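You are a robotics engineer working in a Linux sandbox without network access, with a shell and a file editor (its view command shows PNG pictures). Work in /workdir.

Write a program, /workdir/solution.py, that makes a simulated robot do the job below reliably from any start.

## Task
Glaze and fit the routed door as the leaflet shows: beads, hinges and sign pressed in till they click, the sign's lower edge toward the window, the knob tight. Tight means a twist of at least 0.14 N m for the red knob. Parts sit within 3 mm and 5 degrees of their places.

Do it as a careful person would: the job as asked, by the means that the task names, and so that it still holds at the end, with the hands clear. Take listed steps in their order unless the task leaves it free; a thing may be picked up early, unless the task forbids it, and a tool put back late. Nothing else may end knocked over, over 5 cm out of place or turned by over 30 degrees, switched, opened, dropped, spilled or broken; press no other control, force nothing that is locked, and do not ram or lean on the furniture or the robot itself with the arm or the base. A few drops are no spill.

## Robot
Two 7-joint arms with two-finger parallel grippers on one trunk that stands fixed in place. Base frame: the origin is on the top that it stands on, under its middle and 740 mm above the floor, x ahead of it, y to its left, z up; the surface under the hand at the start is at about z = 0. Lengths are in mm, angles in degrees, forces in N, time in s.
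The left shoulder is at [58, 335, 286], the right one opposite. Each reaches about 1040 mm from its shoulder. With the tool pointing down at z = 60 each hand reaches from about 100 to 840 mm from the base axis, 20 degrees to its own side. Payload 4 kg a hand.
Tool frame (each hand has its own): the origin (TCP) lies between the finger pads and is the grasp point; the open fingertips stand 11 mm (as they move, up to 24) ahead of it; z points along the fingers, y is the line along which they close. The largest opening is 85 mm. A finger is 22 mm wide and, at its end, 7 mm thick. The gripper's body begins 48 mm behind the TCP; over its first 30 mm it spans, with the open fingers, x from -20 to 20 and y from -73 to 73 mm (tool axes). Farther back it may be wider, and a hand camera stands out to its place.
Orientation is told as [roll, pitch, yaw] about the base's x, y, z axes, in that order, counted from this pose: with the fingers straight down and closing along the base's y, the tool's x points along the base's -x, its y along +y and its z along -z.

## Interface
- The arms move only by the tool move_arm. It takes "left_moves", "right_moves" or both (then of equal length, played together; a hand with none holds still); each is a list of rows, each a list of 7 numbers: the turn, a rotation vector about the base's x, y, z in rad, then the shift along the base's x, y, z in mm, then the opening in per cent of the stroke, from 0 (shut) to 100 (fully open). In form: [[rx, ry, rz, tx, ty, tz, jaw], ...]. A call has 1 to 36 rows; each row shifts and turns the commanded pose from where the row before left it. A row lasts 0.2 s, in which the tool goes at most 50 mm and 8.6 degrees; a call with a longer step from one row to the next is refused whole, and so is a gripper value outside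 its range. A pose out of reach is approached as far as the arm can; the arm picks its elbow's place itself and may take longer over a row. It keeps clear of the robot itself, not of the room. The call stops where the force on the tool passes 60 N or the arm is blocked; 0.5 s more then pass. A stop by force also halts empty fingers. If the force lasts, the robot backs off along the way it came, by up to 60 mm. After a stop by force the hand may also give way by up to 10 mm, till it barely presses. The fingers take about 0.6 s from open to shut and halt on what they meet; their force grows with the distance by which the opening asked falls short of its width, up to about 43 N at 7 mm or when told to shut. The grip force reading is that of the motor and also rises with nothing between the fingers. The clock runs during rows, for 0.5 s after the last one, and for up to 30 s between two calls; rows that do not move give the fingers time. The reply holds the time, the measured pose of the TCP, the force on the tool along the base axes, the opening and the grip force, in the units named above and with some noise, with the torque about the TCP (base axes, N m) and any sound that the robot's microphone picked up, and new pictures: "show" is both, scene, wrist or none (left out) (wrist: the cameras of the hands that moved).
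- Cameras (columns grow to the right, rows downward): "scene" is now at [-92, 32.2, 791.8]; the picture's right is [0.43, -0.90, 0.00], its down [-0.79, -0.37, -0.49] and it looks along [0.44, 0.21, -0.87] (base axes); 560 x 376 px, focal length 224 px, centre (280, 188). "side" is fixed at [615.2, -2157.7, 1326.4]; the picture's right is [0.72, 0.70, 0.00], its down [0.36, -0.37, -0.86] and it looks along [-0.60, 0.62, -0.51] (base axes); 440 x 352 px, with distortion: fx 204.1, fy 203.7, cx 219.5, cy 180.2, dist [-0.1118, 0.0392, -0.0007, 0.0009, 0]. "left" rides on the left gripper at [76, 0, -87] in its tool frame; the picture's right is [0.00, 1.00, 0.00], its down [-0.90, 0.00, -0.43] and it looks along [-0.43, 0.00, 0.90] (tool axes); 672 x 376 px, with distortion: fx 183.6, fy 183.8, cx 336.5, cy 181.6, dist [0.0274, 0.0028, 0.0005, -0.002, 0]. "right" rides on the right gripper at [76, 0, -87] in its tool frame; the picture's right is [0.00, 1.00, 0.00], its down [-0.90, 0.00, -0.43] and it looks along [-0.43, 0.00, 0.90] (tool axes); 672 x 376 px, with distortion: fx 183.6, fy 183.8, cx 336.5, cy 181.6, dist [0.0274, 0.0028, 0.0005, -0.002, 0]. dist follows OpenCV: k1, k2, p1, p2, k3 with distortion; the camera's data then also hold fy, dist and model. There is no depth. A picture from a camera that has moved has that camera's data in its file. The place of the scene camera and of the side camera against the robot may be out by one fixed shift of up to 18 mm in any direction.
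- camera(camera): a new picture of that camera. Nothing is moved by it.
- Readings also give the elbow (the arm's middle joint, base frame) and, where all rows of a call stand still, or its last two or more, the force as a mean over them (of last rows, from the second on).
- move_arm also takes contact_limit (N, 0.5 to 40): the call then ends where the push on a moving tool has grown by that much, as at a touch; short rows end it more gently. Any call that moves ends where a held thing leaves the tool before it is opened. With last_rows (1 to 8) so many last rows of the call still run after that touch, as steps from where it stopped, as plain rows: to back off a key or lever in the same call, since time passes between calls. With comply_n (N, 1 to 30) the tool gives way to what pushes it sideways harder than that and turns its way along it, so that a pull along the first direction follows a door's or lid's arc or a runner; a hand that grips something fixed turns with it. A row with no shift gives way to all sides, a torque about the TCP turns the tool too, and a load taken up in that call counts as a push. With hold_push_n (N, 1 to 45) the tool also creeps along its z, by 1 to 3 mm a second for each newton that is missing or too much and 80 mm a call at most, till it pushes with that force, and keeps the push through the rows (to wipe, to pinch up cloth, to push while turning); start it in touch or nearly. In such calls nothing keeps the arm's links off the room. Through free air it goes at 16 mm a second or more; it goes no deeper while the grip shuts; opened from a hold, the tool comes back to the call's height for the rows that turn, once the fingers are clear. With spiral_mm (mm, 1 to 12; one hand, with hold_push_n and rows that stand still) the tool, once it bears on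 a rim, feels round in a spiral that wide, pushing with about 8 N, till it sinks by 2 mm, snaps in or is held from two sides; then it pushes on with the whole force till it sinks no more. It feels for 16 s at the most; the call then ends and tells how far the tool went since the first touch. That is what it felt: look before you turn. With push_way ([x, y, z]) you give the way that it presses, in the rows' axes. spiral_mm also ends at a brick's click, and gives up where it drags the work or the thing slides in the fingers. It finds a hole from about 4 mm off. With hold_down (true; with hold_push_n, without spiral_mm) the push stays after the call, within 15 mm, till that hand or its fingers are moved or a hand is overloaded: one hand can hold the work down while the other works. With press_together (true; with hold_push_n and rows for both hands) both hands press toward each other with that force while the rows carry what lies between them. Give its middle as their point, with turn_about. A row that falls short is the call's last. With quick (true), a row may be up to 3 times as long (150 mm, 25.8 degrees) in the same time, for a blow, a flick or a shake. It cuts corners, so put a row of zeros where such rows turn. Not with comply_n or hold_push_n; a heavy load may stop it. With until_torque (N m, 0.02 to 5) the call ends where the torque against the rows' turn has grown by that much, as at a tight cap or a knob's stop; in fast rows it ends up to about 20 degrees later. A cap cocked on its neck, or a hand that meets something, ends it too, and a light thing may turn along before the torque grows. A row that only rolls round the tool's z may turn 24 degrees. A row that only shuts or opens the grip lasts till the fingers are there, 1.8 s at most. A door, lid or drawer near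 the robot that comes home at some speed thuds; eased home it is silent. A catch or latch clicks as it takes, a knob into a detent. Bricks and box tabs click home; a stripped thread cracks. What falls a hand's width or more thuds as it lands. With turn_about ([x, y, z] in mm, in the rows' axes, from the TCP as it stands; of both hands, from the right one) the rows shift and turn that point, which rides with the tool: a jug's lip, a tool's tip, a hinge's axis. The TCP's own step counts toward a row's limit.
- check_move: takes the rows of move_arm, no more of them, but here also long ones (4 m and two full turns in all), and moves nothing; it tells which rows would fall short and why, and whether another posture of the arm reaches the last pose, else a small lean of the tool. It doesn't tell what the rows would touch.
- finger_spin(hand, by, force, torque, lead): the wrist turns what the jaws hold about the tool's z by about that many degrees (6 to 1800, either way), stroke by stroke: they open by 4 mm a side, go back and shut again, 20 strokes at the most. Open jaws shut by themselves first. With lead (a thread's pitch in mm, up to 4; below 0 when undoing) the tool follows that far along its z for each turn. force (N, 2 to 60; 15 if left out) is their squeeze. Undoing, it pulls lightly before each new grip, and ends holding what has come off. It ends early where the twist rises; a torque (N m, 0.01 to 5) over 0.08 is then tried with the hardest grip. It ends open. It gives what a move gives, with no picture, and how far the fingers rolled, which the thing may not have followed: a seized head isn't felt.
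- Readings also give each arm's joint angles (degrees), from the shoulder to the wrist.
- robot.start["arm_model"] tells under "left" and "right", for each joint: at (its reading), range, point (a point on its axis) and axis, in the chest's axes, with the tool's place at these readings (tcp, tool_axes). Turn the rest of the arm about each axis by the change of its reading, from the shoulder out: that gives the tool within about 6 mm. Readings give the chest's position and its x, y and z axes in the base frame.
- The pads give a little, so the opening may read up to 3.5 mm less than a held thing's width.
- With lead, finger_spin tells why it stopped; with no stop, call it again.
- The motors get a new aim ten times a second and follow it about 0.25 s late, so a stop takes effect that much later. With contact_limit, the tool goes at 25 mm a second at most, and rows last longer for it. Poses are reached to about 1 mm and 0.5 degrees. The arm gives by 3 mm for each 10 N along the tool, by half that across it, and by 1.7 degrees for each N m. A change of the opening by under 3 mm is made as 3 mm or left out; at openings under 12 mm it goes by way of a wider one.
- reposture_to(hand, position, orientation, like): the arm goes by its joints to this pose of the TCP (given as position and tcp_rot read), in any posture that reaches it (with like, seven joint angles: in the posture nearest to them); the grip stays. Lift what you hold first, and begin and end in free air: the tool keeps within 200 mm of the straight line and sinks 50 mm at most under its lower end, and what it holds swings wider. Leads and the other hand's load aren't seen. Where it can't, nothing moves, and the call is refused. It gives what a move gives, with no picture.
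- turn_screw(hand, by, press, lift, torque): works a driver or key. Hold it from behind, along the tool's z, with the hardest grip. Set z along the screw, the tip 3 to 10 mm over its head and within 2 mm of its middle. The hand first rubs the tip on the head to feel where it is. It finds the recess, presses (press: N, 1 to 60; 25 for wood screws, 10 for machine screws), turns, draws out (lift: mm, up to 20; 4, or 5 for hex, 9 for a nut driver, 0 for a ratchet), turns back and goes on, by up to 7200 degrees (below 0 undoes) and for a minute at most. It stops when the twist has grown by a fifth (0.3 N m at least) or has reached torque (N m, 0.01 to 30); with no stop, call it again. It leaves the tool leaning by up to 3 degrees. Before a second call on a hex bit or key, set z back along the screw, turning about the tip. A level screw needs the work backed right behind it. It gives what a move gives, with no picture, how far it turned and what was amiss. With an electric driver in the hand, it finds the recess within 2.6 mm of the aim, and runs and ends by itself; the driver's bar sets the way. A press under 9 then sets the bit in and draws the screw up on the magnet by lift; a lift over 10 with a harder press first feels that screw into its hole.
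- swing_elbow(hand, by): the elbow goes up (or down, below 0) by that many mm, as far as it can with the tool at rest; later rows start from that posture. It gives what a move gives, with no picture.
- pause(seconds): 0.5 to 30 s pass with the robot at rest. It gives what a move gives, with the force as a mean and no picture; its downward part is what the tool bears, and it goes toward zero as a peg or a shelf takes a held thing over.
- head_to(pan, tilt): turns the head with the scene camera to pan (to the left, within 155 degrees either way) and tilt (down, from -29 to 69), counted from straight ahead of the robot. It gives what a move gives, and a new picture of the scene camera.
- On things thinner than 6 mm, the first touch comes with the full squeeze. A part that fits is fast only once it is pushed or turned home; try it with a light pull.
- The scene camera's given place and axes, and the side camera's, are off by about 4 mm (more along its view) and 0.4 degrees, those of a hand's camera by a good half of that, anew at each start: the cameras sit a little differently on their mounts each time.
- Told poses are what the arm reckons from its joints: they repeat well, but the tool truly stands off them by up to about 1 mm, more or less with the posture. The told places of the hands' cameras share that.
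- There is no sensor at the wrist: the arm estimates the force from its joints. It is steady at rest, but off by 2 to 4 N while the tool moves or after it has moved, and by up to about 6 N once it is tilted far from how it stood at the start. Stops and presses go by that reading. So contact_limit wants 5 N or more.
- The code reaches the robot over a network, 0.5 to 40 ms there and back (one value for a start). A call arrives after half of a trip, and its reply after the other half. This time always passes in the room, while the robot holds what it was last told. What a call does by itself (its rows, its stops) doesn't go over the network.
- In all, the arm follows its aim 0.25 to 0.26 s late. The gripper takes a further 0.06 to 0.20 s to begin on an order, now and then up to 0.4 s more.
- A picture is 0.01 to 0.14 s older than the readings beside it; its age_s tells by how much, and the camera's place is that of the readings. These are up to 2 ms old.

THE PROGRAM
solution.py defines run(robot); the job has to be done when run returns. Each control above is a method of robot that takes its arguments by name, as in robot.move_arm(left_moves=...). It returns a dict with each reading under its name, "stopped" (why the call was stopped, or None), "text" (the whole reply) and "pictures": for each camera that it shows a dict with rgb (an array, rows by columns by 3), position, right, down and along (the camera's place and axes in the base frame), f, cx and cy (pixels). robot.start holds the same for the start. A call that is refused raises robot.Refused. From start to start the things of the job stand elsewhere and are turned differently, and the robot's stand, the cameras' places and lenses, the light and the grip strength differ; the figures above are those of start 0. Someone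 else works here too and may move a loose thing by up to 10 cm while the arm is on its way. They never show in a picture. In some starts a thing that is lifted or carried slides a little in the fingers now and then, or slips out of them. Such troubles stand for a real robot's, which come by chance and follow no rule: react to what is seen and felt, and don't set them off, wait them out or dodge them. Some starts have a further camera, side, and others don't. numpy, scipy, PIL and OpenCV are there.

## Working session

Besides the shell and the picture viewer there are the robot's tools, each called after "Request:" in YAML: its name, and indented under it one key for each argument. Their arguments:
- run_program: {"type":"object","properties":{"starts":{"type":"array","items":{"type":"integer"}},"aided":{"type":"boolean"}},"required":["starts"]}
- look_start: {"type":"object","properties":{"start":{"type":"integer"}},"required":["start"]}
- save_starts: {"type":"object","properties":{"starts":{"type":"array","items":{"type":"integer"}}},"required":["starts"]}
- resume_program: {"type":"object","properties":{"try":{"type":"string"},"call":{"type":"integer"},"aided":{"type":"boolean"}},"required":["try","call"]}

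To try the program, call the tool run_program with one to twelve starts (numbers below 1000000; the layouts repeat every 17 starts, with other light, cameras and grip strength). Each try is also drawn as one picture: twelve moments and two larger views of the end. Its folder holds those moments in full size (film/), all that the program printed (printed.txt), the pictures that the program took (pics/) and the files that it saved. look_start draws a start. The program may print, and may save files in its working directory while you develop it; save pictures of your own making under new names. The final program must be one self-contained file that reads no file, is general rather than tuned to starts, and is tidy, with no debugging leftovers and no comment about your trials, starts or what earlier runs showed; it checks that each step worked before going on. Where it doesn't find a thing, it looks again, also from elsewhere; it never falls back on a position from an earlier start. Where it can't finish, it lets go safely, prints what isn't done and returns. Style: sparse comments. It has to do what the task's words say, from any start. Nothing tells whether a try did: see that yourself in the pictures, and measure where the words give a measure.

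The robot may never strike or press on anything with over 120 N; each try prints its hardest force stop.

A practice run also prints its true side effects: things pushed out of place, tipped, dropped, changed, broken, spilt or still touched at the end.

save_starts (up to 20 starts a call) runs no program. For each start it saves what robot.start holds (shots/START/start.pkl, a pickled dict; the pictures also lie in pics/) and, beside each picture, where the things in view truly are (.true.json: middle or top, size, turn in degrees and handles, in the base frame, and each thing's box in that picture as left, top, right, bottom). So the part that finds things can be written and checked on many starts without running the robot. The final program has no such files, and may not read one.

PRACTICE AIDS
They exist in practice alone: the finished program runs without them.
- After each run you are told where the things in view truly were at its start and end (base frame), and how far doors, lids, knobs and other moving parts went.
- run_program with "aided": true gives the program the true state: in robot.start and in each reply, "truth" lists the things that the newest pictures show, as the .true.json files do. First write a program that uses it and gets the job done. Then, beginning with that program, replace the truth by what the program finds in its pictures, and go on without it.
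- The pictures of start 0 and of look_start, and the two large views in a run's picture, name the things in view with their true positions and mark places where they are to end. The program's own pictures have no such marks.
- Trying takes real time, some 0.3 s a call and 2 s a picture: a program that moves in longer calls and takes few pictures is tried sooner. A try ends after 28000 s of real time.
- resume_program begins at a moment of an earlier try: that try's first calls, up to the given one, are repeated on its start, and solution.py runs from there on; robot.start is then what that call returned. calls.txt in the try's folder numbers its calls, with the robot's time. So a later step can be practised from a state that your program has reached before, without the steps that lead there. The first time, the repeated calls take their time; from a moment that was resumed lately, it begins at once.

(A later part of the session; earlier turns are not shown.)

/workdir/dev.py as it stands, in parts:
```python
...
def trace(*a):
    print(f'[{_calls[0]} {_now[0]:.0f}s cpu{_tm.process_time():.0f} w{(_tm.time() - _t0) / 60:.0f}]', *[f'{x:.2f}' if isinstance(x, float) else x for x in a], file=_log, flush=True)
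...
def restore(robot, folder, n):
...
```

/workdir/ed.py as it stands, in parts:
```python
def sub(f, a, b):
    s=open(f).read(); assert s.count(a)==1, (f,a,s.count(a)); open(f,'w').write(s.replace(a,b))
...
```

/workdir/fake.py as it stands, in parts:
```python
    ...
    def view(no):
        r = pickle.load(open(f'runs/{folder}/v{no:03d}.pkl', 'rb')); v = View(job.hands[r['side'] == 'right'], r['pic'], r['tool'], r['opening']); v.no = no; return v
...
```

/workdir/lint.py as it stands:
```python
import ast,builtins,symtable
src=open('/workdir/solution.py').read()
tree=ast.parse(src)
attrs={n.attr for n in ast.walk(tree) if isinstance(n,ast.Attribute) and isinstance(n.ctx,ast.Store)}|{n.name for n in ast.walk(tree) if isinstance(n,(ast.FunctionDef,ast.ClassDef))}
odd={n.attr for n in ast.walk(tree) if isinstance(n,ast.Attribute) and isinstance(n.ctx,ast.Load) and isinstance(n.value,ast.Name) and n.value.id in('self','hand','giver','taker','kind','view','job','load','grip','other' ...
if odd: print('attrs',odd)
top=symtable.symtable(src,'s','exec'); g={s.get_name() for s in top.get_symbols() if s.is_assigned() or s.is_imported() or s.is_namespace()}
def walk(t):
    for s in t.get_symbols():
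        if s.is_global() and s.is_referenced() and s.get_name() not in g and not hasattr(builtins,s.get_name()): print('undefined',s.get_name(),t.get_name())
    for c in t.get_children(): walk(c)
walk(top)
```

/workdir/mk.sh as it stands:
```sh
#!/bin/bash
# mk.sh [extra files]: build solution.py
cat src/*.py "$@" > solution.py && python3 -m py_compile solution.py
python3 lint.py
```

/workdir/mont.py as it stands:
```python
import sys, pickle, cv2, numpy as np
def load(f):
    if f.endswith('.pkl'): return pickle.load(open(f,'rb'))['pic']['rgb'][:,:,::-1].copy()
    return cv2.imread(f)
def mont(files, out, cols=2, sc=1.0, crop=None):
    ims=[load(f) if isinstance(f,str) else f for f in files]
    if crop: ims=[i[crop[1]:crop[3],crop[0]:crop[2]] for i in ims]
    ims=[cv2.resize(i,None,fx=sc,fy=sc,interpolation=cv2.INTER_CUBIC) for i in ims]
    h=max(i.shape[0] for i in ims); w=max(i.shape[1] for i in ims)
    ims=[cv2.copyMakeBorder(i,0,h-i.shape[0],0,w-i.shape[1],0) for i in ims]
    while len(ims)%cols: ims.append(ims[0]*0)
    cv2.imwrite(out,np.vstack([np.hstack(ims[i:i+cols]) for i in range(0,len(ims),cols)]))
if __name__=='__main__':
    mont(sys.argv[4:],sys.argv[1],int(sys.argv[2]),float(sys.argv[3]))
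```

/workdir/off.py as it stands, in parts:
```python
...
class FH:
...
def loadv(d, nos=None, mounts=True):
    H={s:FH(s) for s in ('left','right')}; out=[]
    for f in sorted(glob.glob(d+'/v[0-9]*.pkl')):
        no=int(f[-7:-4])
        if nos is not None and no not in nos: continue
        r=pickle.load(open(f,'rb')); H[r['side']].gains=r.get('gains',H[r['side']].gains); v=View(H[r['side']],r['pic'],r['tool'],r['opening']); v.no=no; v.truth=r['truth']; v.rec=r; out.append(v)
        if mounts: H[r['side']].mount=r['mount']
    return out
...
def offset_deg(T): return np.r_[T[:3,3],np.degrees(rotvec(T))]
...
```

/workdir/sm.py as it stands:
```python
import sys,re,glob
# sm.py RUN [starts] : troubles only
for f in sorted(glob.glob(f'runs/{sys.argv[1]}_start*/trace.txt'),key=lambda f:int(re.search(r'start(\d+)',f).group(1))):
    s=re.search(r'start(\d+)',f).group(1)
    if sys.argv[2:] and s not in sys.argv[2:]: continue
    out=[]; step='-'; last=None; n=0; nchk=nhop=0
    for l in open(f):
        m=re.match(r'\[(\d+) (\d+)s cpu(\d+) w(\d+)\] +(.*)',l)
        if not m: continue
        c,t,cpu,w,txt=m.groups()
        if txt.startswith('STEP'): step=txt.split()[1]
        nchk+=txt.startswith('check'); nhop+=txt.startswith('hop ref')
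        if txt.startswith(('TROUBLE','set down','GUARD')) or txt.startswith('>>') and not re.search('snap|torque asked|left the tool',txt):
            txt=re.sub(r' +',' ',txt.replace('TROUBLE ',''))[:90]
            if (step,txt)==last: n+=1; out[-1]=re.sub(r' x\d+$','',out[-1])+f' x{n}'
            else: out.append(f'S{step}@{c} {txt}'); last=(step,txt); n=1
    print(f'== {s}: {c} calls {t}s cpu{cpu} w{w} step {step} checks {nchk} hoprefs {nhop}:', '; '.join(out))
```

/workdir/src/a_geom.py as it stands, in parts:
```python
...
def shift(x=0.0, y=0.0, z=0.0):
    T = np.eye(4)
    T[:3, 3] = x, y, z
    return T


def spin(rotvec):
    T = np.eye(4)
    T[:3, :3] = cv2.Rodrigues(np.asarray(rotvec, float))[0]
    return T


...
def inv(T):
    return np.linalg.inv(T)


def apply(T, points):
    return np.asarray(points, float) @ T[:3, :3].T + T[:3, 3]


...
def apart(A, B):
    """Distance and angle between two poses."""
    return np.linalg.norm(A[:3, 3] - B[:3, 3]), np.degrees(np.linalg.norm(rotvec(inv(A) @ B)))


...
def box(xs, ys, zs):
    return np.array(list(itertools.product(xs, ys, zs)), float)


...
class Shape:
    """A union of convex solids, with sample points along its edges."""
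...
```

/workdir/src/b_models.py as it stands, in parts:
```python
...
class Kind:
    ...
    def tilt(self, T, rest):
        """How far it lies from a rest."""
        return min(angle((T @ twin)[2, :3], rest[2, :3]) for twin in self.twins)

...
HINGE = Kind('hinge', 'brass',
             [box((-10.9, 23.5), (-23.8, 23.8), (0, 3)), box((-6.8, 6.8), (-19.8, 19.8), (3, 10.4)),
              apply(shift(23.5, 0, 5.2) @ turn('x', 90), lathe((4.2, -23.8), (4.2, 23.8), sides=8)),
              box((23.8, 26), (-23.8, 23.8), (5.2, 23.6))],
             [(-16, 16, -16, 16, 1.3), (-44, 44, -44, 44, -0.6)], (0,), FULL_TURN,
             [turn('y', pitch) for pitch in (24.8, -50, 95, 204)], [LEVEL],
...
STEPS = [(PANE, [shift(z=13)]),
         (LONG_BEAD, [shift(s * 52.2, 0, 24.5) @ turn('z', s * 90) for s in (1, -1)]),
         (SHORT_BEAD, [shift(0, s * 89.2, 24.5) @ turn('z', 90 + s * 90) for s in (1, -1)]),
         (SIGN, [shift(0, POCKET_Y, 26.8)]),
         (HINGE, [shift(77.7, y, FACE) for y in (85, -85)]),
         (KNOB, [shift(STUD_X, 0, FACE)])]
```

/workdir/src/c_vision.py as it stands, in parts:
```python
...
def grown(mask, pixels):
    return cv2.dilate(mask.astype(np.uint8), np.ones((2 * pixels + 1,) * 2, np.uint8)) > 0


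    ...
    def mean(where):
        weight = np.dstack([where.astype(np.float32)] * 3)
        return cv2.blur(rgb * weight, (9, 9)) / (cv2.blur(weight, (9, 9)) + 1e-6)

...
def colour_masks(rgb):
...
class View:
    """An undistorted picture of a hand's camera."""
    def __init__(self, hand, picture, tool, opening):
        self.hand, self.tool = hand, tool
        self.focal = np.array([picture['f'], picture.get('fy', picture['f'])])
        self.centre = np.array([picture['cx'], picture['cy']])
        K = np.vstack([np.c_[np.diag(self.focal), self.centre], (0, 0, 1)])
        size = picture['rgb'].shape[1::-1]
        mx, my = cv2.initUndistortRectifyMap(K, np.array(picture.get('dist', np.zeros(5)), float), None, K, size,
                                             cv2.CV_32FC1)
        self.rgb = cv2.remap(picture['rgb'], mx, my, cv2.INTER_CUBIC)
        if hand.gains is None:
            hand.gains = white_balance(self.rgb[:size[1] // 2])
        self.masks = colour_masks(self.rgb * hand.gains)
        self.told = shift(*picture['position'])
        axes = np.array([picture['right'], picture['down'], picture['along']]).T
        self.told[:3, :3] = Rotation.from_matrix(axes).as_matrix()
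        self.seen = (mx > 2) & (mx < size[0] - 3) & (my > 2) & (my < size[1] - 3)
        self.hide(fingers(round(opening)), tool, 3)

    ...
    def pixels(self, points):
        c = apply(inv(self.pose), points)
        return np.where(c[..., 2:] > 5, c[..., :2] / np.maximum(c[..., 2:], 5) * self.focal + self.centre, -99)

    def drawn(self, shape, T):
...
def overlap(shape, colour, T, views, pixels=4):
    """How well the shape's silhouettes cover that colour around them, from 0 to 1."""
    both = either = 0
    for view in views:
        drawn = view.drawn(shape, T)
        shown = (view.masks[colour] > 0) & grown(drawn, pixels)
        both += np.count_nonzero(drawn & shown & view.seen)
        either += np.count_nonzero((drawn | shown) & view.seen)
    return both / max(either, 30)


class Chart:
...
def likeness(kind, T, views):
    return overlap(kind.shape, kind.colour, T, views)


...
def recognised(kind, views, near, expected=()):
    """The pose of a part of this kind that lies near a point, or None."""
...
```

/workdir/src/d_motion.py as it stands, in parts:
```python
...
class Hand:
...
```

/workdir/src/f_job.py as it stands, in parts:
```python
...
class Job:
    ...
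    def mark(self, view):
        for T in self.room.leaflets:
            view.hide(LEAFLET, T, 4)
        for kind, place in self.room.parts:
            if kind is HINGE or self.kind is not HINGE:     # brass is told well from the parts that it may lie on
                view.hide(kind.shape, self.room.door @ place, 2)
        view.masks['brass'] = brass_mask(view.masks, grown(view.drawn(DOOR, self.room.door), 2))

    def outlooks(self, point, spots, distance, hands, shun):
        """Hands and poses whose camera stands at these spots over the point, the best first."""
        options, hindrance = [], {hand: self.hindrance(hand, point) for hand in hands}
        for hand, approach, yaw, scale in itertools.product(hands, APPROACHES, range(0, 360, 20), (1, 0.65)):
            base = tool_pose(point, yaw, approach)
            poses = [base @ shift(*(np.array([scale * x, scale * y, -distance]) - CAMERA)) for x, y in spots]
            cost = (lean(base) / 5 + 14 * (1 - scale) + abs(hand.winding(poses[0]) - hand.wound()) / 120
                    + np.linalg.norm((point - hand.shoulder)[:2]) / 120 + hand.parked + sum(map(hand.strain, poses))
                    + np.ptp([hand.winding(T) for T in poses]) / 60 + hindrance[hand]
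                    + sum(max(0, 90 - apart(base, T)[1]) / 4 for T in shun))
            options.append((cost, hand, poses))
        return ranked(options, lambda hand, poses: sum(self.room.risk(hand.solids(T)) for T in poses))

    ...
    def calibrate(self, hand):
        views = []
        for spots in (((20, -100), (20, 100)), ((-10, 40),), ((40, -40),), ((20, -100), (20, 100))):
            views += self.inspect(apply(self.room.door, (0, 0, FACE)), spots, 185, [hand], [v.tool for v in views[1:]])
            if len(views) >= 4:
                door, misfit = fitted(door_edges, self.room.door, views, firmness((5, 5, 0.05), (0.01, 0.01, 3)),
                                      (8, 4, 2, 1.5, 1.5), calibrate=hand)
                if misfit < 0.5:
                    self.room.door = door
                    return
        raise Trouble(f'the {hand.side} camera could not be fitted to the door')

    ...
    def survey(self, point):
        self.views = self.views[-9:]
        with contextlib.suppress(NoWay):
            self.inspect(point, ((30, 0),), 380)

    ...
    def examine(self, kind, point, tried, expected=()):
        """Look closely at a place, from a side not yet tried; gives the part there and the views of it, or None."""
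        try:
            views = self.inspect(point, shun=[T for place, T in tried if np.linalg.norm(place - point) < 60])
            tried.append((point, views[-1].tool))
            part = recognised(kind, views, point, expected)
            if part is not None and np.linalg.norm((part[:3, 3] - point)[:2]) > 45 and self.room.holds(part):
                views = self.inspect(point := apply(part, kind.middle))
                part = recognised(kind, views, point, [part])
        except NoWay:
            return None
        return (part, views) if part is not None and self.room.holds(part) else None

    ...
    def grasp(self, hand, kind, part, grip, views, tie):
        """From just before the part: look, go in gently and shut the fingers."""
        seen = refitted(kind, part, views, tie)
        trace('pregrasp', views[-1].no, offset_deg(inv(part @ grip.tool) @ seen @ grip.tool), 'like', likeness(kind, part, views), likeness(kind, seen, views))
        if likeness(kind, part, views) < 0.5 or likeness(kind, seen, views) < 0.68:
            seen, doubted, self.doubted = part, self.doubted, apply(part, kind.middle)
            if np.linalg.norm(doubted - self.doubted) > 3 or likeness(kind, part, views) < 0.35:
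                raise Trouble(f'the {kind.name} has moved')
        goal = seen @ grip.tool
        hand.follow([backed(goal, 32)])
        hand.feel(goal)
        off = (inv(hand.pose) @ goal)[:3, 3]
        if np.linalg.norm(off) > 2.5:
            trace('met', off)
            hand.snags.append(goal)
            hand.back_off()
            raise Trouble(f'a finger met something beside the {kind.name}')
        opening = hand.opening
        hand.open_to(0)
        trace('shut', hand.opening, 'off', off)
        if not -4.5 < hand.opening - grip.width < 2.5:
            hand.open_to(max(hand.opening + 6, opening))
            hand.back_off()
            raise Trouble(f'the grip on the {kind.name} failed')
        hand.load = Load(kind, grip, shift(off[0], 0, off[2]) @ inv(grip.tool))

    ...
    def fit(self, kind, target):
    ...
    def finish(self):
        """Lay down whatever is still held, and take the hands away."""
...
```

View /workdir/v/a.png

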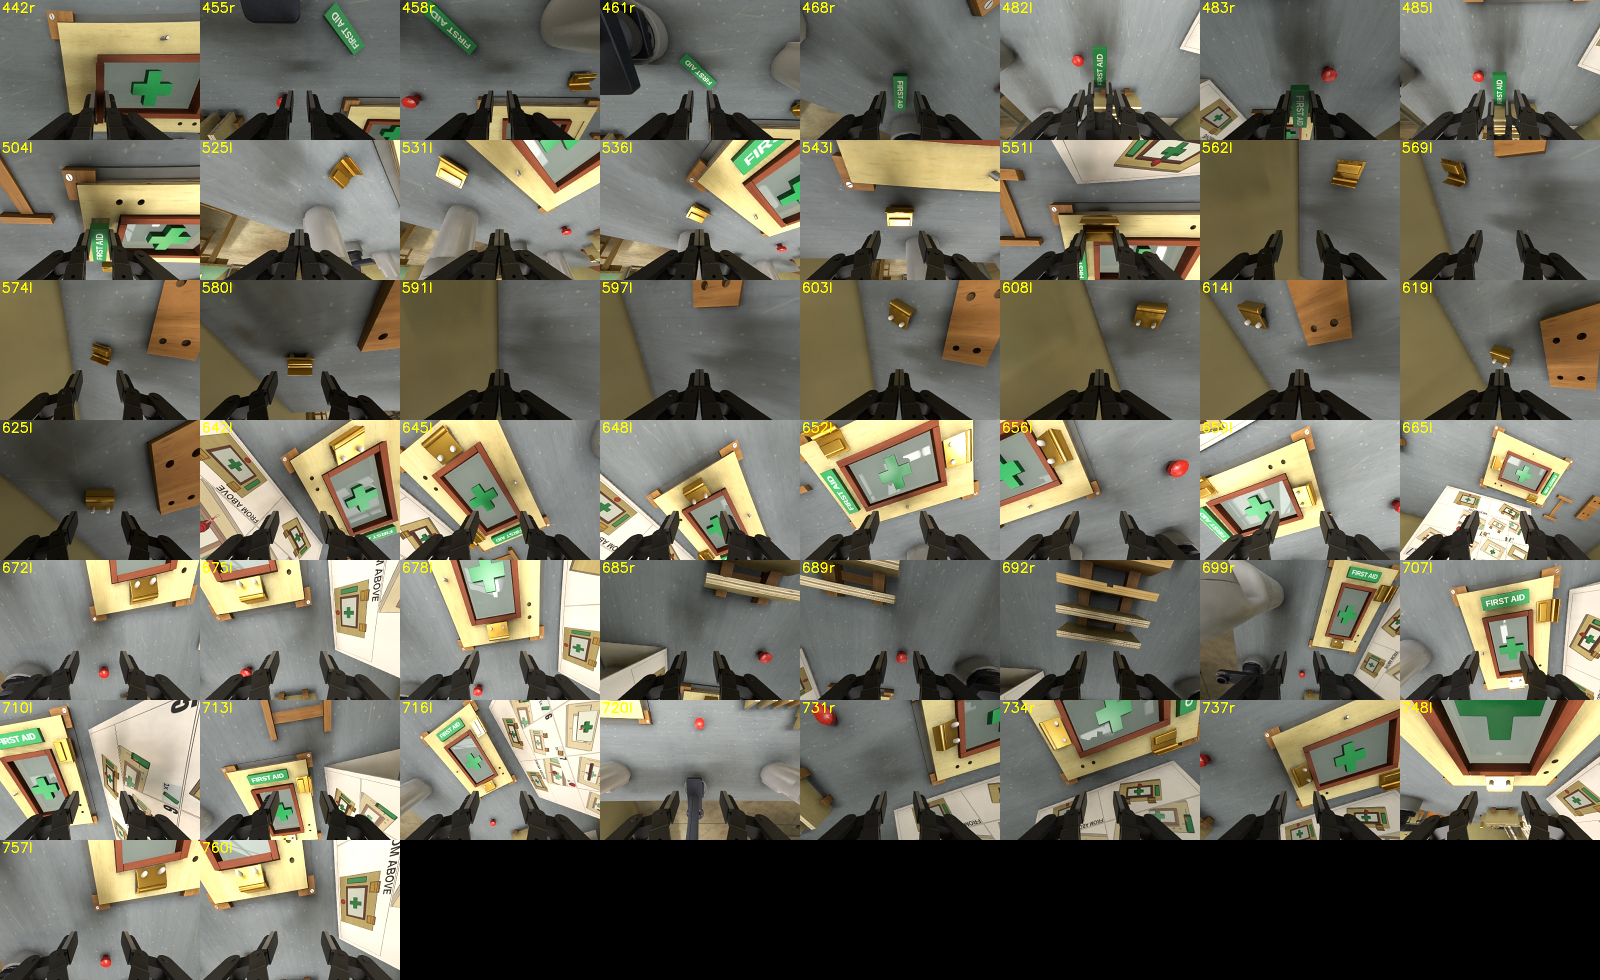

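```bash
cd /workdir && cat > body.py <<'E'
_n3 = Hand.note
def _note3(self, reply, rows=None):
    if _calls[0] > 1080: trace('GUARD'); raise SystemExit('dev guard')
    return _n3(self, reply, rows)
Hand.note = _note3
E
./mk.sh dev.py body.py
```

```text
(no output)
```

Request:
run_program:
  starts: [99]

```text
start 99: the program ran to its end; ended at 1482 s after 823 calls; force stops 0; side effects: none; picture: runs/043_start99/film.png
truly, at the start (base frame, mm): window pane middle [512.0, 569.0, 21.0], turned 177.0 degrees; long glazing bead middle [295.0, 131.0, 6.0], turned -177.0 degrees; long glazing bead middle [340.0, 45.0, 6.0], turned -177.0 degrees; short glazing bead middle [397.0, -33.0, 6.0], turned -113.0 degrees; short glazing bead middle [165.0, -82.0, 6.0], turned 114.0 degrees; knock-in hinge middle [181.0, 402.0, 13.0], turned -86.0 degrees; knock-in hinge middle [307.0, 827.0, 13.0], turned 81.0 degrees; red knob middle [238.0, -18.0, 16.0], turned -86.0 degrees; leaflet middle [603.0, 225.0, 133.0], turned -87.0 degrees; pane rest middle [447.0, 551.0, 7.0], turned -2.0 degrees; end board middle [360.0, -166.0, 46.0], turned -90.0 degrees; routed door frame middle [350.0, 310.0, 21.0], turned -90.0 degrees; end board middle [360.0, -210.0, 46.0], turned -90.0 degrees; hinge block middle [390.0, 700.0, 8.0], turned -90.0 degrees; grooved shelf middle [360.0, -254.0, 42.0], turned -90.0 degrees
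truly, at the end (base frame, mm): window pane middle [351.0, 308.0, 21.0], turned 90.0 degrees; long glazing bead middle [403.0, 309.0, 25.0], turned 90.0 degrees; long glazing bead middle [298.0, 309.0, 25.0], turned 90.0 degrees; short glazing bead middle [350.0, 220.0, 25.0], turned -90.0 degrees; short glazing bead middle [351.0, 398.0, 25.0], turned -90.0 degrees; first aid sign middle [351.0, 432.0, 27.0], turned -90.0 degrees; knock-in hinge middle [437.0, 394.0, 31.0], turned -90.0 degrees; knock-in hinge middle [437.0, 224.0, 31.0], turned -90.0 degrees; red knob middle [271.0, 309.0, 40.0], turned 148.0 degrees; guard rail middle [200.0, -675.0, 6.0], turned 0.0 degrees; guard rail middle [245.0, -580.0, 6.0], turned 0.0 degrees; hinge block middle [390.0, 700.0, 8.0], turned -90.0 degrees; guard rail middle [200.0, -485.0, 6.0], turned 0.0 degrees; pane rest middle [447.0, 551.0, 7.0], turned -2.0 degrees; door rest middle [360.0, -845.0, 9.0], turned 0.0 degrees; plain side middle [360.0, -386.0, 41.0], turned 180.0 degrees
```

```bash
cd /workdir; python3 sm.py 043; grep -n "STEP" runs/043_start99/trace.txt; cat tw.sh
```

```text
== 99: 823 calls 1482s cpu133 w27 step 8 checks 0 hoprefs 0: S1@102 the long bead could not be reached; S3@269 the grip on the short bead failed; S4@372 the short bead slipped out of the left hand; S5@603 the sign slipped out of the right hand; S7@696 set down
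7:[51 71s cpu4 w1] STEP 0 pane
19:[81 115s cpu6 w2] STEP 1 long bead
42:[165 268s cpu53 w5] STEP 2 long bead
61:[236 378s cpu61 w6] STEP 3 short bead
87:[352 571s cpu80 w10] STEP 4 short bead
151:[571 905s cpu105 w17] STEP 5 sign
174:[637 1015s cpu113 w19] STEP 6 hinge
187:[668 1060s cpu117 w20] STEP 7 hinge
204:[736 1162s cpu127 w22] STEP 8 knob
#!/bin/bash
# tw.sh RUN START from to : trace lines by call number
awk -v a=$3 -v b=$4 '{n=substr($1,2)+0} n>=a && n<=b' runs/$1_start$2/trace.txt | grep -v -e swivel -e 'legibility False' -e ' joints ' | sed -E 's/ cpu[0-9]+ w[0-9]+//; s/ +/ /g' | cut -c1-170
```

```bash
cd /workdir && cat > t48.py <<'E'
from off import *
import json,re
S=pickle.load(open('runs/043_start99/state7.pkl','rb'))
H={s:FH(s) for s in ('left','right')}
for s,d in zip(('left','right'),S['hands']): H[s].mount=d['mount']; H[s].gains=d['gains']
r0=pickle.load(open('runs/043_start99/v001.pkl','rb')); p=r0['pic']
C=shift(*p['position']); C[:3,:3]=np.array([p['right'],p['down'],p['along']]).T; CT=inv(r0['tool'])@C
door=S['door']; todo=[(k,t) for k,ts in STEPS for t in ts]
job=types.SimpleNamespace(room=types.SimpleNamespace(leaflets=S['leaflets'],parts=todo[:7],door=door),kind=HINGE)
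def load(n,opening=62):
    f=glob.glob(f'runs/042_start99/pics/{n:03d}_*.png')[0]; p=json.load(open(f[:-3]+'json')); p['rgb']=cv2.imread(f)[...,::-1].copy()
    C=shift(*p['position']); C[:3,:3]=np.array([p['right'],p['down'],p['along']]).T
    v=View(H['left' if 'left' in f else 'right'],p,C@inv(CT),opening); v.no=n; Job.mark(job,v); return v
nos=sorted(int(re.search(r'pics/(\d+)_',f).group(1)) for f in glob.glob('runs/042_start99/pics/*_[lr]*.png'))
if __name__=='__main__':
    print([h.gains for h in H.values()])
    point=np.array([349,192,34.])
    for tri in ((642,645,648),(652,656,659),(672,675,678),(731,734,737),(1004,1007,1010),(1030,1033,1036),(1131,1134,1137)):
        vs=[load(n) for n in tri]; T=recognised(HINGE,vs,point)
        print(tri, None if T is None else (offset_deg(inv(door)@T), [round(likeness(HINGE,T,[v]),2) for v in vs], [round(HINGE.tilt(T,r)) for r in HINGE.rests]))
        if T is not None and tri[0]==731: T0=T
    pickle.dump(T0,open('v/T0.pkl','wb'))
    for n in (642,645,648,652,656,659,672,675,678,748,1022,1067,1140):
        print(n, round(likeness(HINGE,T0,[load(n)]),2))
E
python3 t48.py
```

```text
[array([0.83, 0.86, 0.9 ]), array([0.95, 0.98, 1.01])]
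(642, 645, 648) None
(652, 656, 659) None
(672, 675, 678) None
(731, 734, 737) (array([  -1.53, -106.08,   36.27,  113.82, -114.23,   24.19]), [np.float64(0.84), np.float64(0.91), np.float64(0.87)], [179, 106, 109, 0])
(1004, 1007, 1010) (array([  -2.15, -107.48,   36.27,  113.61, -114.4 ,   24.15]), [np.float64(0.83), np.float64(0.91), np.float64(0.89)], [179, 106, 109, 0])
(1030, 1033, 1036) None
(1131, 1134, 1137) (array([  -1.46, -105.71,   36.27,  113.56, -114.45,   24.14]), [np.float64(0.83), np.float64(0.88), np.float64(0.96)], [179, 106, 109, 0])
642 0.42
645 0.91
648 0.85
652 0.66
656 0.85
659 0.6
672 0.88
675 0.52
678 0.64
748 0.23
1022 0.26
1067 0.88
1140 0.95
```

```bash
cd /workdir && cat > t49.py <<'E'
from t48 import *
T0=pickle.load(open('v/T0.pkl','rb')); ims=[]
for n in (642,645,652,659,675,678,748,734):
    v=load(n); c=v.pixels(apply(T0,HINGE.middle)).round().astype(int); r=40
    sl=(slice(max(0,c[1]-r),c[1]+r),slice(max(0,c[0]-r),c[0]+r))
    a=v.rgb[...,::-1].copy(); b=a.copy()//2; b[v.masks['brass']>0]=(0,200,255); d=v.drawn(HINGE.shape,T0); b[d&~(cv2.erode(d.astype(np.uint8),np.ones((3,3),np.uint8))>0)]=(255,0,255)
    im=np.vstack([cv2.resize(x[sl],(200,200),interpolation=cv2.INTER_NEAREST) for x in (a,b)]); cv2.putText(im,str(n),(3,14),0,.5,(255,0,0),2); ims.append(im)
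    print(n, 'in', np.percentile(v.rgb[d&(v.masks['brass']==0)],(10,50,90),axis=0).round().tolist(), 'round', np.median(v.rgb[grown(d,6)&~grown(d,3)],axis=0))
mont(ims,'v/a.png',8,1)
E
python3 t49.py
```

```text
642 in [[211.0, 186.0, 119.0], [255.0, 251.0, 158.0], [255.0, 255.0, 183.0]] round [225. 203. 141.]
645 in [[148.0, 121.0, 68.0], [194.0, 171.0, 120.0], [242.0, 223.0, 178.0]] round [238.  218.5 158. ]
652 in [[215.0, 187.0, 106.0], [255.0, 250.0, 146.0], [255.0, 255.0, 184.0]] round [180. 153. 142.]
659 in [[178.0, 153.0, 97.0], [255.0, 255.0, 173.0], [255.0, 255.0, 194.0]] round [189. 168. 113.]
675 in [[208.0, 185.0, 112.0], [255.0, 254.0, 167.0], [255.0, 255.0, 189.0]] round [224.  202.5 142. ]
678 in [[184.0, 157.0, 88.0], [254.0, 227.0, 114.0], [255.0, 248.0, 171.0]] round [134. 101.  82.]
748 in [[147.0, 92.0, 48.0], [255.0, 255.0, 221.0], [255.0, 255.0, 255.0]] round [167. 161. 154.]
734 in [[147.0, 126.0, 68.0], [226.0, 198.0, 117.0], [255.0, 239.0, 178.0]] round [140. 108.  83.]
```

View /workdir/v/a.png

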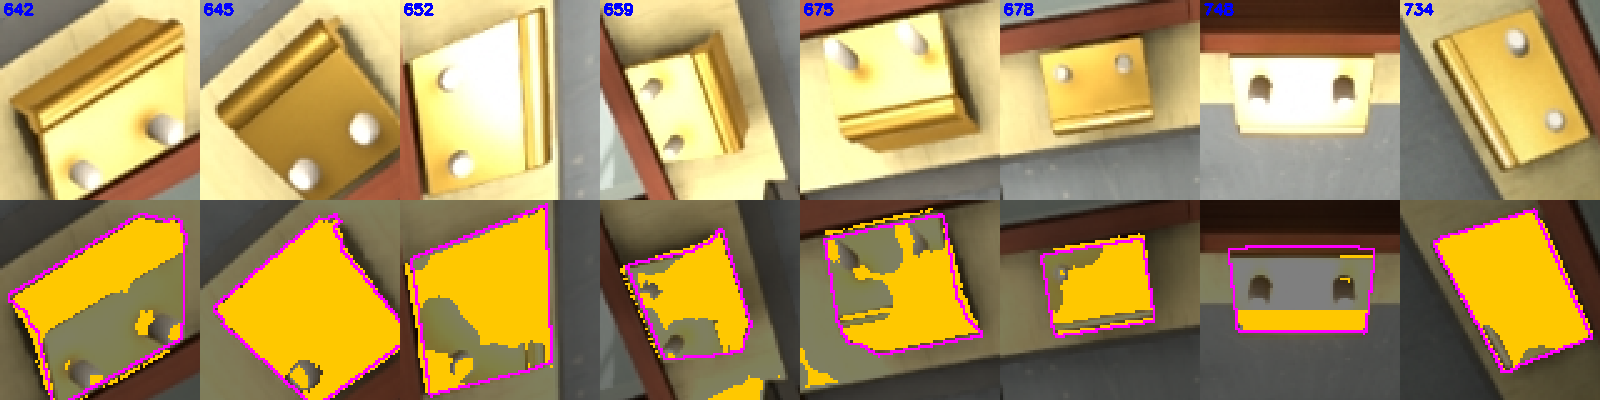

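```bash
cd /workdir && cat > t50.py <<'E'
from off import *
FACEONLY=Shape([box((s*62,s*96),(-146,146),(23.9,24)) for s in (1,-1)]+[box((-96,96),(-146,-99),(23.9,24))],step=100)
rows=[]
for d in sorted(glob.glob('runs/04[13]_start*')+glob.glob('runs/039_start*')+glob.glob('runs/037_start*')):
    for v in loadv(d,set(range(3,22))):
        if v.rec['door'] is None or v.rec['load']: continue
        m=v.drawn(FACEONLY,v.rec['door'])&v.seen
        if m.sum()<1500: continue
        g=cv2.GaussianBlur(v.rgb[...,1],(0,0),.6)[m]
        rows.append((np.median(g),(g>=248).mean(),(g>=252).mean(),m.sum()))
rows=np.array(rows); print(len(rows))
for lo,hi in ((0,180),(180,200),(200,210),(210,220),(220,230),(230,235),(235,240),(240,245),(245,256)):
    r=rows[(rows[:,0]>=lo)&(rows[:,0]<hi)]
    if len(r): print(lo,hi,len(r),(100*np.percentile(r[:,1],(50,90,100))).round(1),(100*np.percentile(r[:,2],(50,90,100))).round(1))
from t48 import load,door
for n in (642,645,652,659,675,678,748,734):
    v=load(n); m=v.drawn(FACEONLY,door)&v.seen; g=v.rgb[...,1][m]; print(n,np.percentile(g,(50,75,90)))
E
python3 t50.py
```

```text
531
0 180 49 [0. 0. 0.] [0. 0. 0.]
180 200 127 [0.  0.  3.5] [0.  0.  0.9]
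200 210 81 [0.  0.  0.1] [0. 0. 0.]
210 220 75 [ 0.   0.  16.3] [ 0.   0.  13.8]
220 230 62 [ 0.   1.3 17.5] [0.  0.1 4.1]
230 235 28 [ 0.1 11.  29.8] [ 0.   3.5 15.8]
235 240 29 [ 9.1 28.  37.5] [ 1.  18.  31.9]
240 245 24 [30.3 39.7 46.2] [14.1 30.4 38.4]
245 256 56 [ 72.8  97.6 100. ] [65.8 95.4 99.9]
642 [212. 228. 243.]
645 [230. 247. 252.]
652 [248. 255. 255.]
659 [254. 255. 255.]
675 [251. 255. 255.]
678 [246. 255. 255.]
748 [242. 252. 255.]
734 [169. 197. 209.]
```

```bash
cd /workdir && cat ed.py | head -20; cat > e.py <<'E'
from ed import *
sub(C, """        self.masks = colour_masks(self.rgb * hand.gains)
""", """        self.masks = colour_masks(self.rgb * hand.gains)
        self.burnt = self.rgb[..., :2].min(2) > 225
""")
sub(C, """        either += np.count_nonzero((drawn | shown) & view.seen)
""", """        either += np.count_nonzero((drawn | shown) & view.seen)
        if colour == 'brass':       # where the picture is burnt out, it can't be told from wood
            both += CREDIT * np.count_nonzero(drawn & ~shown & view.burnt & view.seen)
""")
sub(F, """            if np.linalg.norm(doubted - self.doubted) > 3 or likeness(kind, part, views) < 0.35:""",
 """            if np.linalg.norm(doubted - self.doubted) > 3:""")
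sub(F, """                    + sum(max(0, 90 - apart(base, T)[1]) / 4 for T in shun))""",
 """                    + sum(max(0, 90 - apart(base, view.tool)[1]) / 4 + 3 * (view.hand is hand) for view in shun))""")
sub(F, """[hand], [v.tool for v in views[1:]])""", """[hand], views[1:])""")
sub(F, """shun=[T for place, T in tried if np.linalg.norm(place - point) < 60])
            tried.append((point, views[-1].tool))""", """shun=[view for at, view in tried if np.linalg.norm(at - point) < 60])
            tried.append((point, views[-1]))""")
E
python3 e.py && cat > t51.py <<'E'
import off
from t48 import *
point=np.array([349,192,34.]); T0=pickle.load(open('v/T0.pkl','rb'))
tris=((642,645,648),(652,656,659),(672,675,678),(731,734,737),(1004,1007,1010),(1030,1033,1036),(1041,1044,1047),(1078,1081,1084),(1131,1134,1137),(1185,1188,1191))
V={tri:[load(n) for n in tri] for tri in tris}
for credit,level in ((.6,225),(.7,225),(.7,240)):
    off.CREDIT=credit; print('--',credit,level)
    for tri,vs in V.items():
        for v in vs: v.burnt=v.rgb[...,:2].min(2)>level
        T=recognised(HINGE,vs,point)
        print(tri, round(likeness(HINGE,T0,vs),2), None if T is None else (np.round(apart(T,T0),1), round(likeness(HINGE,T,vs),2)))
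    v=load(748); v.burnt=v.rgb[...,:2].min(2)>level; print(likeness(HINGE,T0,[v]))
E
python3 t51.py
```

```text
def sub(f, a, b):
    s=open(f).read(); assert s.count(a)==1, (f,a,s.count(a)); open(f,'w').write(s.replace(a,b))
def cut(f, a, b, new):
    s=open(f).read(); i=s.index(a); j=s.index(b,i); open(f,'w').write(s[:i]+new+s[j:])
A,B,C,D,E,F=[f'src/{n}.py' for n in 'a_geom b_models c_vision d_motion e_room f_job'.split()]
-- 0.6 225
(642, 645, 648) 0.8 (array([0.6, 0.6]), np.float64(0.81))
(652, 656, 659) 0.81 (array([0.9, 0.3]), np.float64(0.83))
(672, 675, 678) 0.79 (array([5.9, 7.9]), np.float64(0.79))
(731, 734, 737) 0.88 (array([0., 0.]), np.float64(0.88))
(1004, 1007, 1010) 0.88 (array([1.5, 0.2]), np.float64(0.88))
(1030, 1033, 1036) 0.8 (array([0.7, 0.2]), np.float64(0.8))
(1041, 1044, 1047) 0.8 (array([ 34.7, 179.8]), np.float64(0.8))
(1078, 1081, 1084) 0.81 (array([0.8, 0.6]), np.float64(0.82))
(1131, 1134, 1137) 0.87 (array([0.4, 0.2]), np.float64(0.88))
(1185, 1188, 1191) 0.76 (array([2.3, 0. ]), np.float64(0.79))
0.5481291645310098
-- 0.7 225
(642, 645, 648) 0.82 (array([0.6, 0.6]), np.float64(0.83))
(652, 656, 659) 0.83 (array([0.9, 0.3]), np.float64(0.85))
(672, 675, 678) 0.81 (array([5.9, 7.9]), np.float64(0.81))
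(731, 734, 737) 0.88 (array([0., 0.]), np.float64(0.88))
(1004, 1007, 1010) 0.88 (array([1.5, 0.2]), np.float64(0.88))
(1030, 1033, 1036) 0.81 (array([0.7, 0.2]), np.float64(0.81))
(1041, 1044, 1047) 0.82 (array([0.8, 0.2]), np.float64(0.82))
(1078, 1081, 1084) 0.82 (array([0.8, 0.6]), np.float64(0.84))
(1131, 1134, 1137) 0.87 (array([0.4, 0.2]), np.float64(0.88))
(1185, 1188, 1191) 0.77 (array([2.3, 0. ]), np.float64(0.8))
0.600871348026653
-- 0.7 240
(642, 645, 648) 0.8 (array([0.6, 0.6]), np.float64(0.82))
(652, 656, 659) 0.81 (array([0.9, 0.3]), np.float64(0.83))
(672, 675, 678) 0.78 (array([5.9, 7.9]), np.float64(0.78))
(731, 734, 737) 0.87 (array([0., 0.]), np.float64(0.87))
(1004, 1007, 1010) 0.87 (array([1.5, 0.2]), np.float64(0.87))
(1030, 1033, 1036) 0.8 (array([0.7, 0.2]), np.float64(0.8))
(1041, 1044, 1047) 0.79 (array([ 34.7, 179.8]), np.float64(0.8))
(1078, 1081, 1084) 0.82 (array([0.8, 0.6]), np.float64(0.83))
(1131, 1134, 1137) 0.87 (array([0.4, 0.2]), np.float64(0.88))
(1185, 1188, 1191) 0.74 None
0.5893900563813429
```

```bash
cd /workdir && grep -n "trace(" src/f_job.py | cut -c1-220 | head -30; ./tw.sh 043 99 668 736 | head -20
```

```text
259:        trace('in hand', view.no, (inv(view.tool) @ seen)[:3, 3] - pose[:3, 3], 'like', before, after)
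266:        trace('legibility', kind is SIGN and (legibility(held, [view]), legibility(held @ turn('z', 180), [view])))
277:        trace('door', offset_deg(inv(self.room.door) @ door)[[0, 1, 5]], misfit)
394:            trace('pick', hand.side, 'cost', _, 'lean', lean(part @ grip.tool), 'at', grip.tool[0, 3], 'fits', grip.fits, opening)
422:                trace('drag', hand.side, move, _, lean(T), yaw_of(T))
436:        trace('pregrasp', views[-1].no, offset_deg(inv(part @ grip.tool) @ seen @ grip.tool), 'like', likeness(kind, part, views), likeness(kind, seen, views))
446:            trace('met', off)
452:        trace('shut', hand.opening, 'off', off)
464:        trace('handover', X[:3, 3], 'at', grip.tool[0, 3], 'pitch', lean(grip.tool))
474:        trace('swung', views[0].no, offset_deg(inv(giver.pose @ pads) @ part @ inv(giver.load.pose) @ pads), 'like', [round(likeness(kind, part, [v]), 2) for v in views])
490:        trace('set down')
511:            trace('  end', offset_deg(inv(self.room.door @ target) @ hand.pose @ hand.load.pose @ twin))
524:            trace('  at', offset_deg(inv(holding(LEVEL)) @ hand.pose), hand.stopped[:40])
558:        trace('  in', end, offset_deg(inv(slanted(end, low)) @ hand.pose), hand.stopped[:40])
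562:        trace('  wall', x, hand.stopped[:40])
565:        trace('  down', (hand.pose - home)[:3, 3] @ np.c_[along, inward, (0, 0, 1)], hand.stopped[:40])
570:                trace('  side', (hand.pose - home)[:3, 3] @ np.c_[along, inward, (0, 0, 1)], hand.stopped[:40])
589:                trace('touch', hand.pose[2, 3] - T[2, 3])
593:                trace('secure', kind.name, height, hand.clicked)
635:        trace('found', kind.name, part[:3, 3], offset_deg(part)[3:], 'like', likeness(kind, part, views), [v.no for v in views], grain(part, views) if kind in BEADS else '')
659:                trace('TROUBLE', trouble)
[668 1060s] STEP 7 hinge
[686 1083s] found hinge [316.99 825.98 10.16] [-36.66 3.04 166.74] like 0.88 [89, 90, 91] 
[686 1083s] pick left cost 47.92 lean 23.20 at -0.76 fits False 62
[693 1094s] pregrasp 92 [-0.65 0.92 0.48 0.02 0.26 0.03] like 0.93 0.92
[696 1099s] shut 48.00 off [-0.06 -0.17 -0.42]
[696 1099s] set down
[718 1130s] found hinge [321.75 169.72 34.16] [-19.5 19.42 88.7 ] like 0.91 [93, 94, 95] 
[718 1130s] pick left cost 2.89 lean 18.80 at -2.35 fits True 54
[724 1142s] pregrasp 96 [-0.58 -0.05 0.38 0.11 0.17 0.36] like 0.87 0.88
[727 1148s] shut 40.00 off [-1.08 -0.43 -0.2 ]
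[732 1154s] in hand 97 [ 0. -0. -0.06] like 0.95 0.95
[732 1154s] door [-0.25 0.37 0.04] 0.08
[733 1156s] at [ 0.61 -0.03 -1.03 -0.13 -0. 0.25] stopped in row 9 (left hand): the force 
[734 1159s] >> heard: snap
[734 1159s] end [-0.46 -0.63 -0.91 -0.1 -0.1 -0.26]
[736 1162s] STEP 8 knob
```

```bash
cd /workdir && cat > t52.py <<'E'
import off,re,os
from off import *
todo=[(k,t) for k,ts in STEPS for t in ts]
n=0
for f in sorted(glob.glob('runs/04[13]_start*/trace.txt')+glob.glob('runs/03[479]_start*/trace.txt')):
    d=os.path.dirname(f); step=0
    for l in open(f):
        if 'STEP' in l: step=int(l.split('STEP')[1].split()[0])
        m=re.search(r'found hinge \[([^\]]*)\] \[([^\]]*)\] like ([\d.]+) \[([\d, ]+)\]',l)
        if not m: continue
        T0=shift(*map(float,m.group(1).split()))@spin(np.radians([float(x) for x in m.group(2).split()]))
        vs=loadv(d,set(map(int,m.group(4).split(','))))
        if not vs: continue
        S=pickle.load(open(f'{d}/state{step}.pkl','rb'))
        job=types.SimpleNamespace(room=types.SimpleNamespace(leaflets=S['leaflets'],parts=todo[:step],door=S['door']),kind=HINGE)
        for v in vs: Job.mark(job,v)
        near=sum(np.count_nonzero(grown(v.drawn(HINGE.shape,T0),6)&v.burnt&(v.masks['brass']==0)) for v in vs)
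        n+=1
        if near<60: continue
        out=[]
        for c in (0,.7):
            off.CREDIT=c; T=recognised(HINGE,vs,apply(T0,HINGE.middle))
            out.append(None if T is None else (*np.round(apart(T,T0),1).tolist(), round(float(likeness(HINGE,T,vs)),2)))
        print(d[5:],m.group(4),near,'z',round(T0[2,3]),out,flush=True)
print(n)
E
timeout 560 python3 t52.py
```

```text
034_start31 68, 69, 70 586 z 34 [(0.0, 0.0, 0.92), (0.0, 0.0, 0.92)]
034_start38 56, 57, 58 678 z 34 [(0.0, 0.0, 0.94), (0.0, 0.0, 0.94)]
034_start41 69, 70, 71 648 z 36 [(0.1, 0.0, 0.83), (0.1, 0.0, 0.88)]
034_start48 68, 69, 70 165 z 34 [(0.0, 0.0, 0.93), (0.0, 0.0, 0.93)]
034_start61 69, 70, 71 722 z 32 [(0.0, 0.0, 0.93), (0.0, 0.0, 0.93)]
034_start66 80, 81, 82 147 z 34 [(0.1, 0.1, 0.9), (0.1, 0.1, 0.91)]
037_start71 79, 80, 81 623 z 36 [(0.0, 0.0, 0.89), (0.0, 0.0, 0.89)]
037_start71 83, 84, 85 996 z 31 [(0.2, 0.3, 0.85), (0.8, 2.1, 0.9)]
039_start82 68, 69, 70 95 z 34 [(0.0, 0.0, 0.93), (0.0, 0.0, 0.93)]
041_start2003 77, 78, 79 68 z 9 [(0.0, 0.2, 0.86), (0.0, 0.2, 0.86)]
041_start2003 86, 87, 88 690 z 34 [(0.0, 0.0, 0.9), (0.0, 0.0, 0.9)]
043_start99 84, 85, 86 60 z 10 [(0.0, 0.0, 0.9), (0.0, 0.0, 0.91)]
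043_start99 93, 94, 95 1189 z 34 [(0.0, 0.0, 0.91), (0.0, 0.0, 0.91)]
119
```

```bash
cd /workdir && sed -i 's/both += CREDIT \*/both += 0.7 */' src/c_vision.py && cat > body.py <<'E'
def run(robot):
    job, todo = restore(robot, '043_start99', 7)
    for h in job.hands: h.aim = h.pose; h.parked = False; h.jaw = 100 * h.opening / 85
    job.views = []
    job.survey(job.room.door[:3, 3])
    for t in todo: job.fit(*t)
    job.finish(); trace('END')
E
./mk.sh dev.py body.py; sed -n 640,643p runs/042_start99/calls.txt
```

```text
640 1008.5 s move_arm
641 1010.8 s move_arm
642 1012.9 s move_arm
643 1015.0 s move_arm
```

Request:
resume_program:
  try: "042_start99"
  call: 642

```text
start 99: the program ran to its end; ended at 1911 s after 492 calls; force stops 0; side effects: none; picture: runs/044_start99/film.png
truly, at the start (base frame, mm): window pane middle [512.0, 569.0, 21.0], turned 177.0 degrees; long glazing bead middle [295.0, 131.0, 6.0], turned -177.0 degrees; long glazing bead middle [340.0, 45.0, 6.0], turned -177.0 degrees; short glazing bead middle [397.0, -33.0, 6.0], turned -113.0 degrees; short glazing bead middle [165.0, -82.0, 6.0], turned 114.0 degrees; knock-in hinge middle [181.0, 402.0, 13.0], turned -86.0 degrees; knock-in hinge middle [307.0, 827.0, 13.0], turned 81.0 degrees; red knob middle [238.0, -18.0, 16.0], turned -86.0 degrees; leaflet middle [603.0, 225.0, 133.0], turned -87.0 degrees; pane rest middle [447.0, 551.0, 7.0], turned -2.0 degrees; end board middle [360.0, -166.0, 46.0], turned -90.0 degrees; routed door frame middle [350.0, 310.0, 21.0], turned -90.0 degrees; end board middle [360.0, -210.0, 46.0], turned -90.0 degrees; hinge block middle [390.0, 700.0, 8.0], turned -90.0 degrees; grooved shelf middle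 [360.0, -254.0, 42.0], turned -90.0 degrees
truly, at the end (base frame, mm): window pane middle [351.0, 309.0, 21.0], turned 90.0 degrees; long glazing bead middle [402.0, 309.0, 25.0], turned 90.0 degrees; long glazing bead middle [298.0, 310.0, 25.0], turned 90.0 degrees; short glazing bead middle [349.0, 220.0, 25.0], turned -90.0 degrees; short glazing bead middle [351.0, 399.0, 25.0], turned -90.0 degrees; first aid sign middle [351.0, 433.0, 27.0], turned -90.0 degrees; knock-in hinge middle [437.0, 394.0, 31.0], turned -91.0 degrees; knock-in hinge middle [436.0, 224.0, 31.0], turned -90.0 degrees; red knob middle [270.0, 310.0, 40.0], turned 123.0 degrees; guard rail middle [200.0, -675.0, 6.0], turned 0.0 degrees; guard rail middle [245.0, -580.0, 6.0], turned 0.0 degrees; hinge block middle [390.0, 700.0, 8.0], turned -90.0 degrees; guard rail middle [200.0, -485.0, 6.0], turned 0.0 degrees; pane rest middle [447.0, 551.0, 7.0], turned -2.0 degrees; door rest middle [360.0, -845.0, 9.0], turned 0.0 degrees; plain side middle [360.0, -386.0, 41.0], turned 180.0 degrees
```

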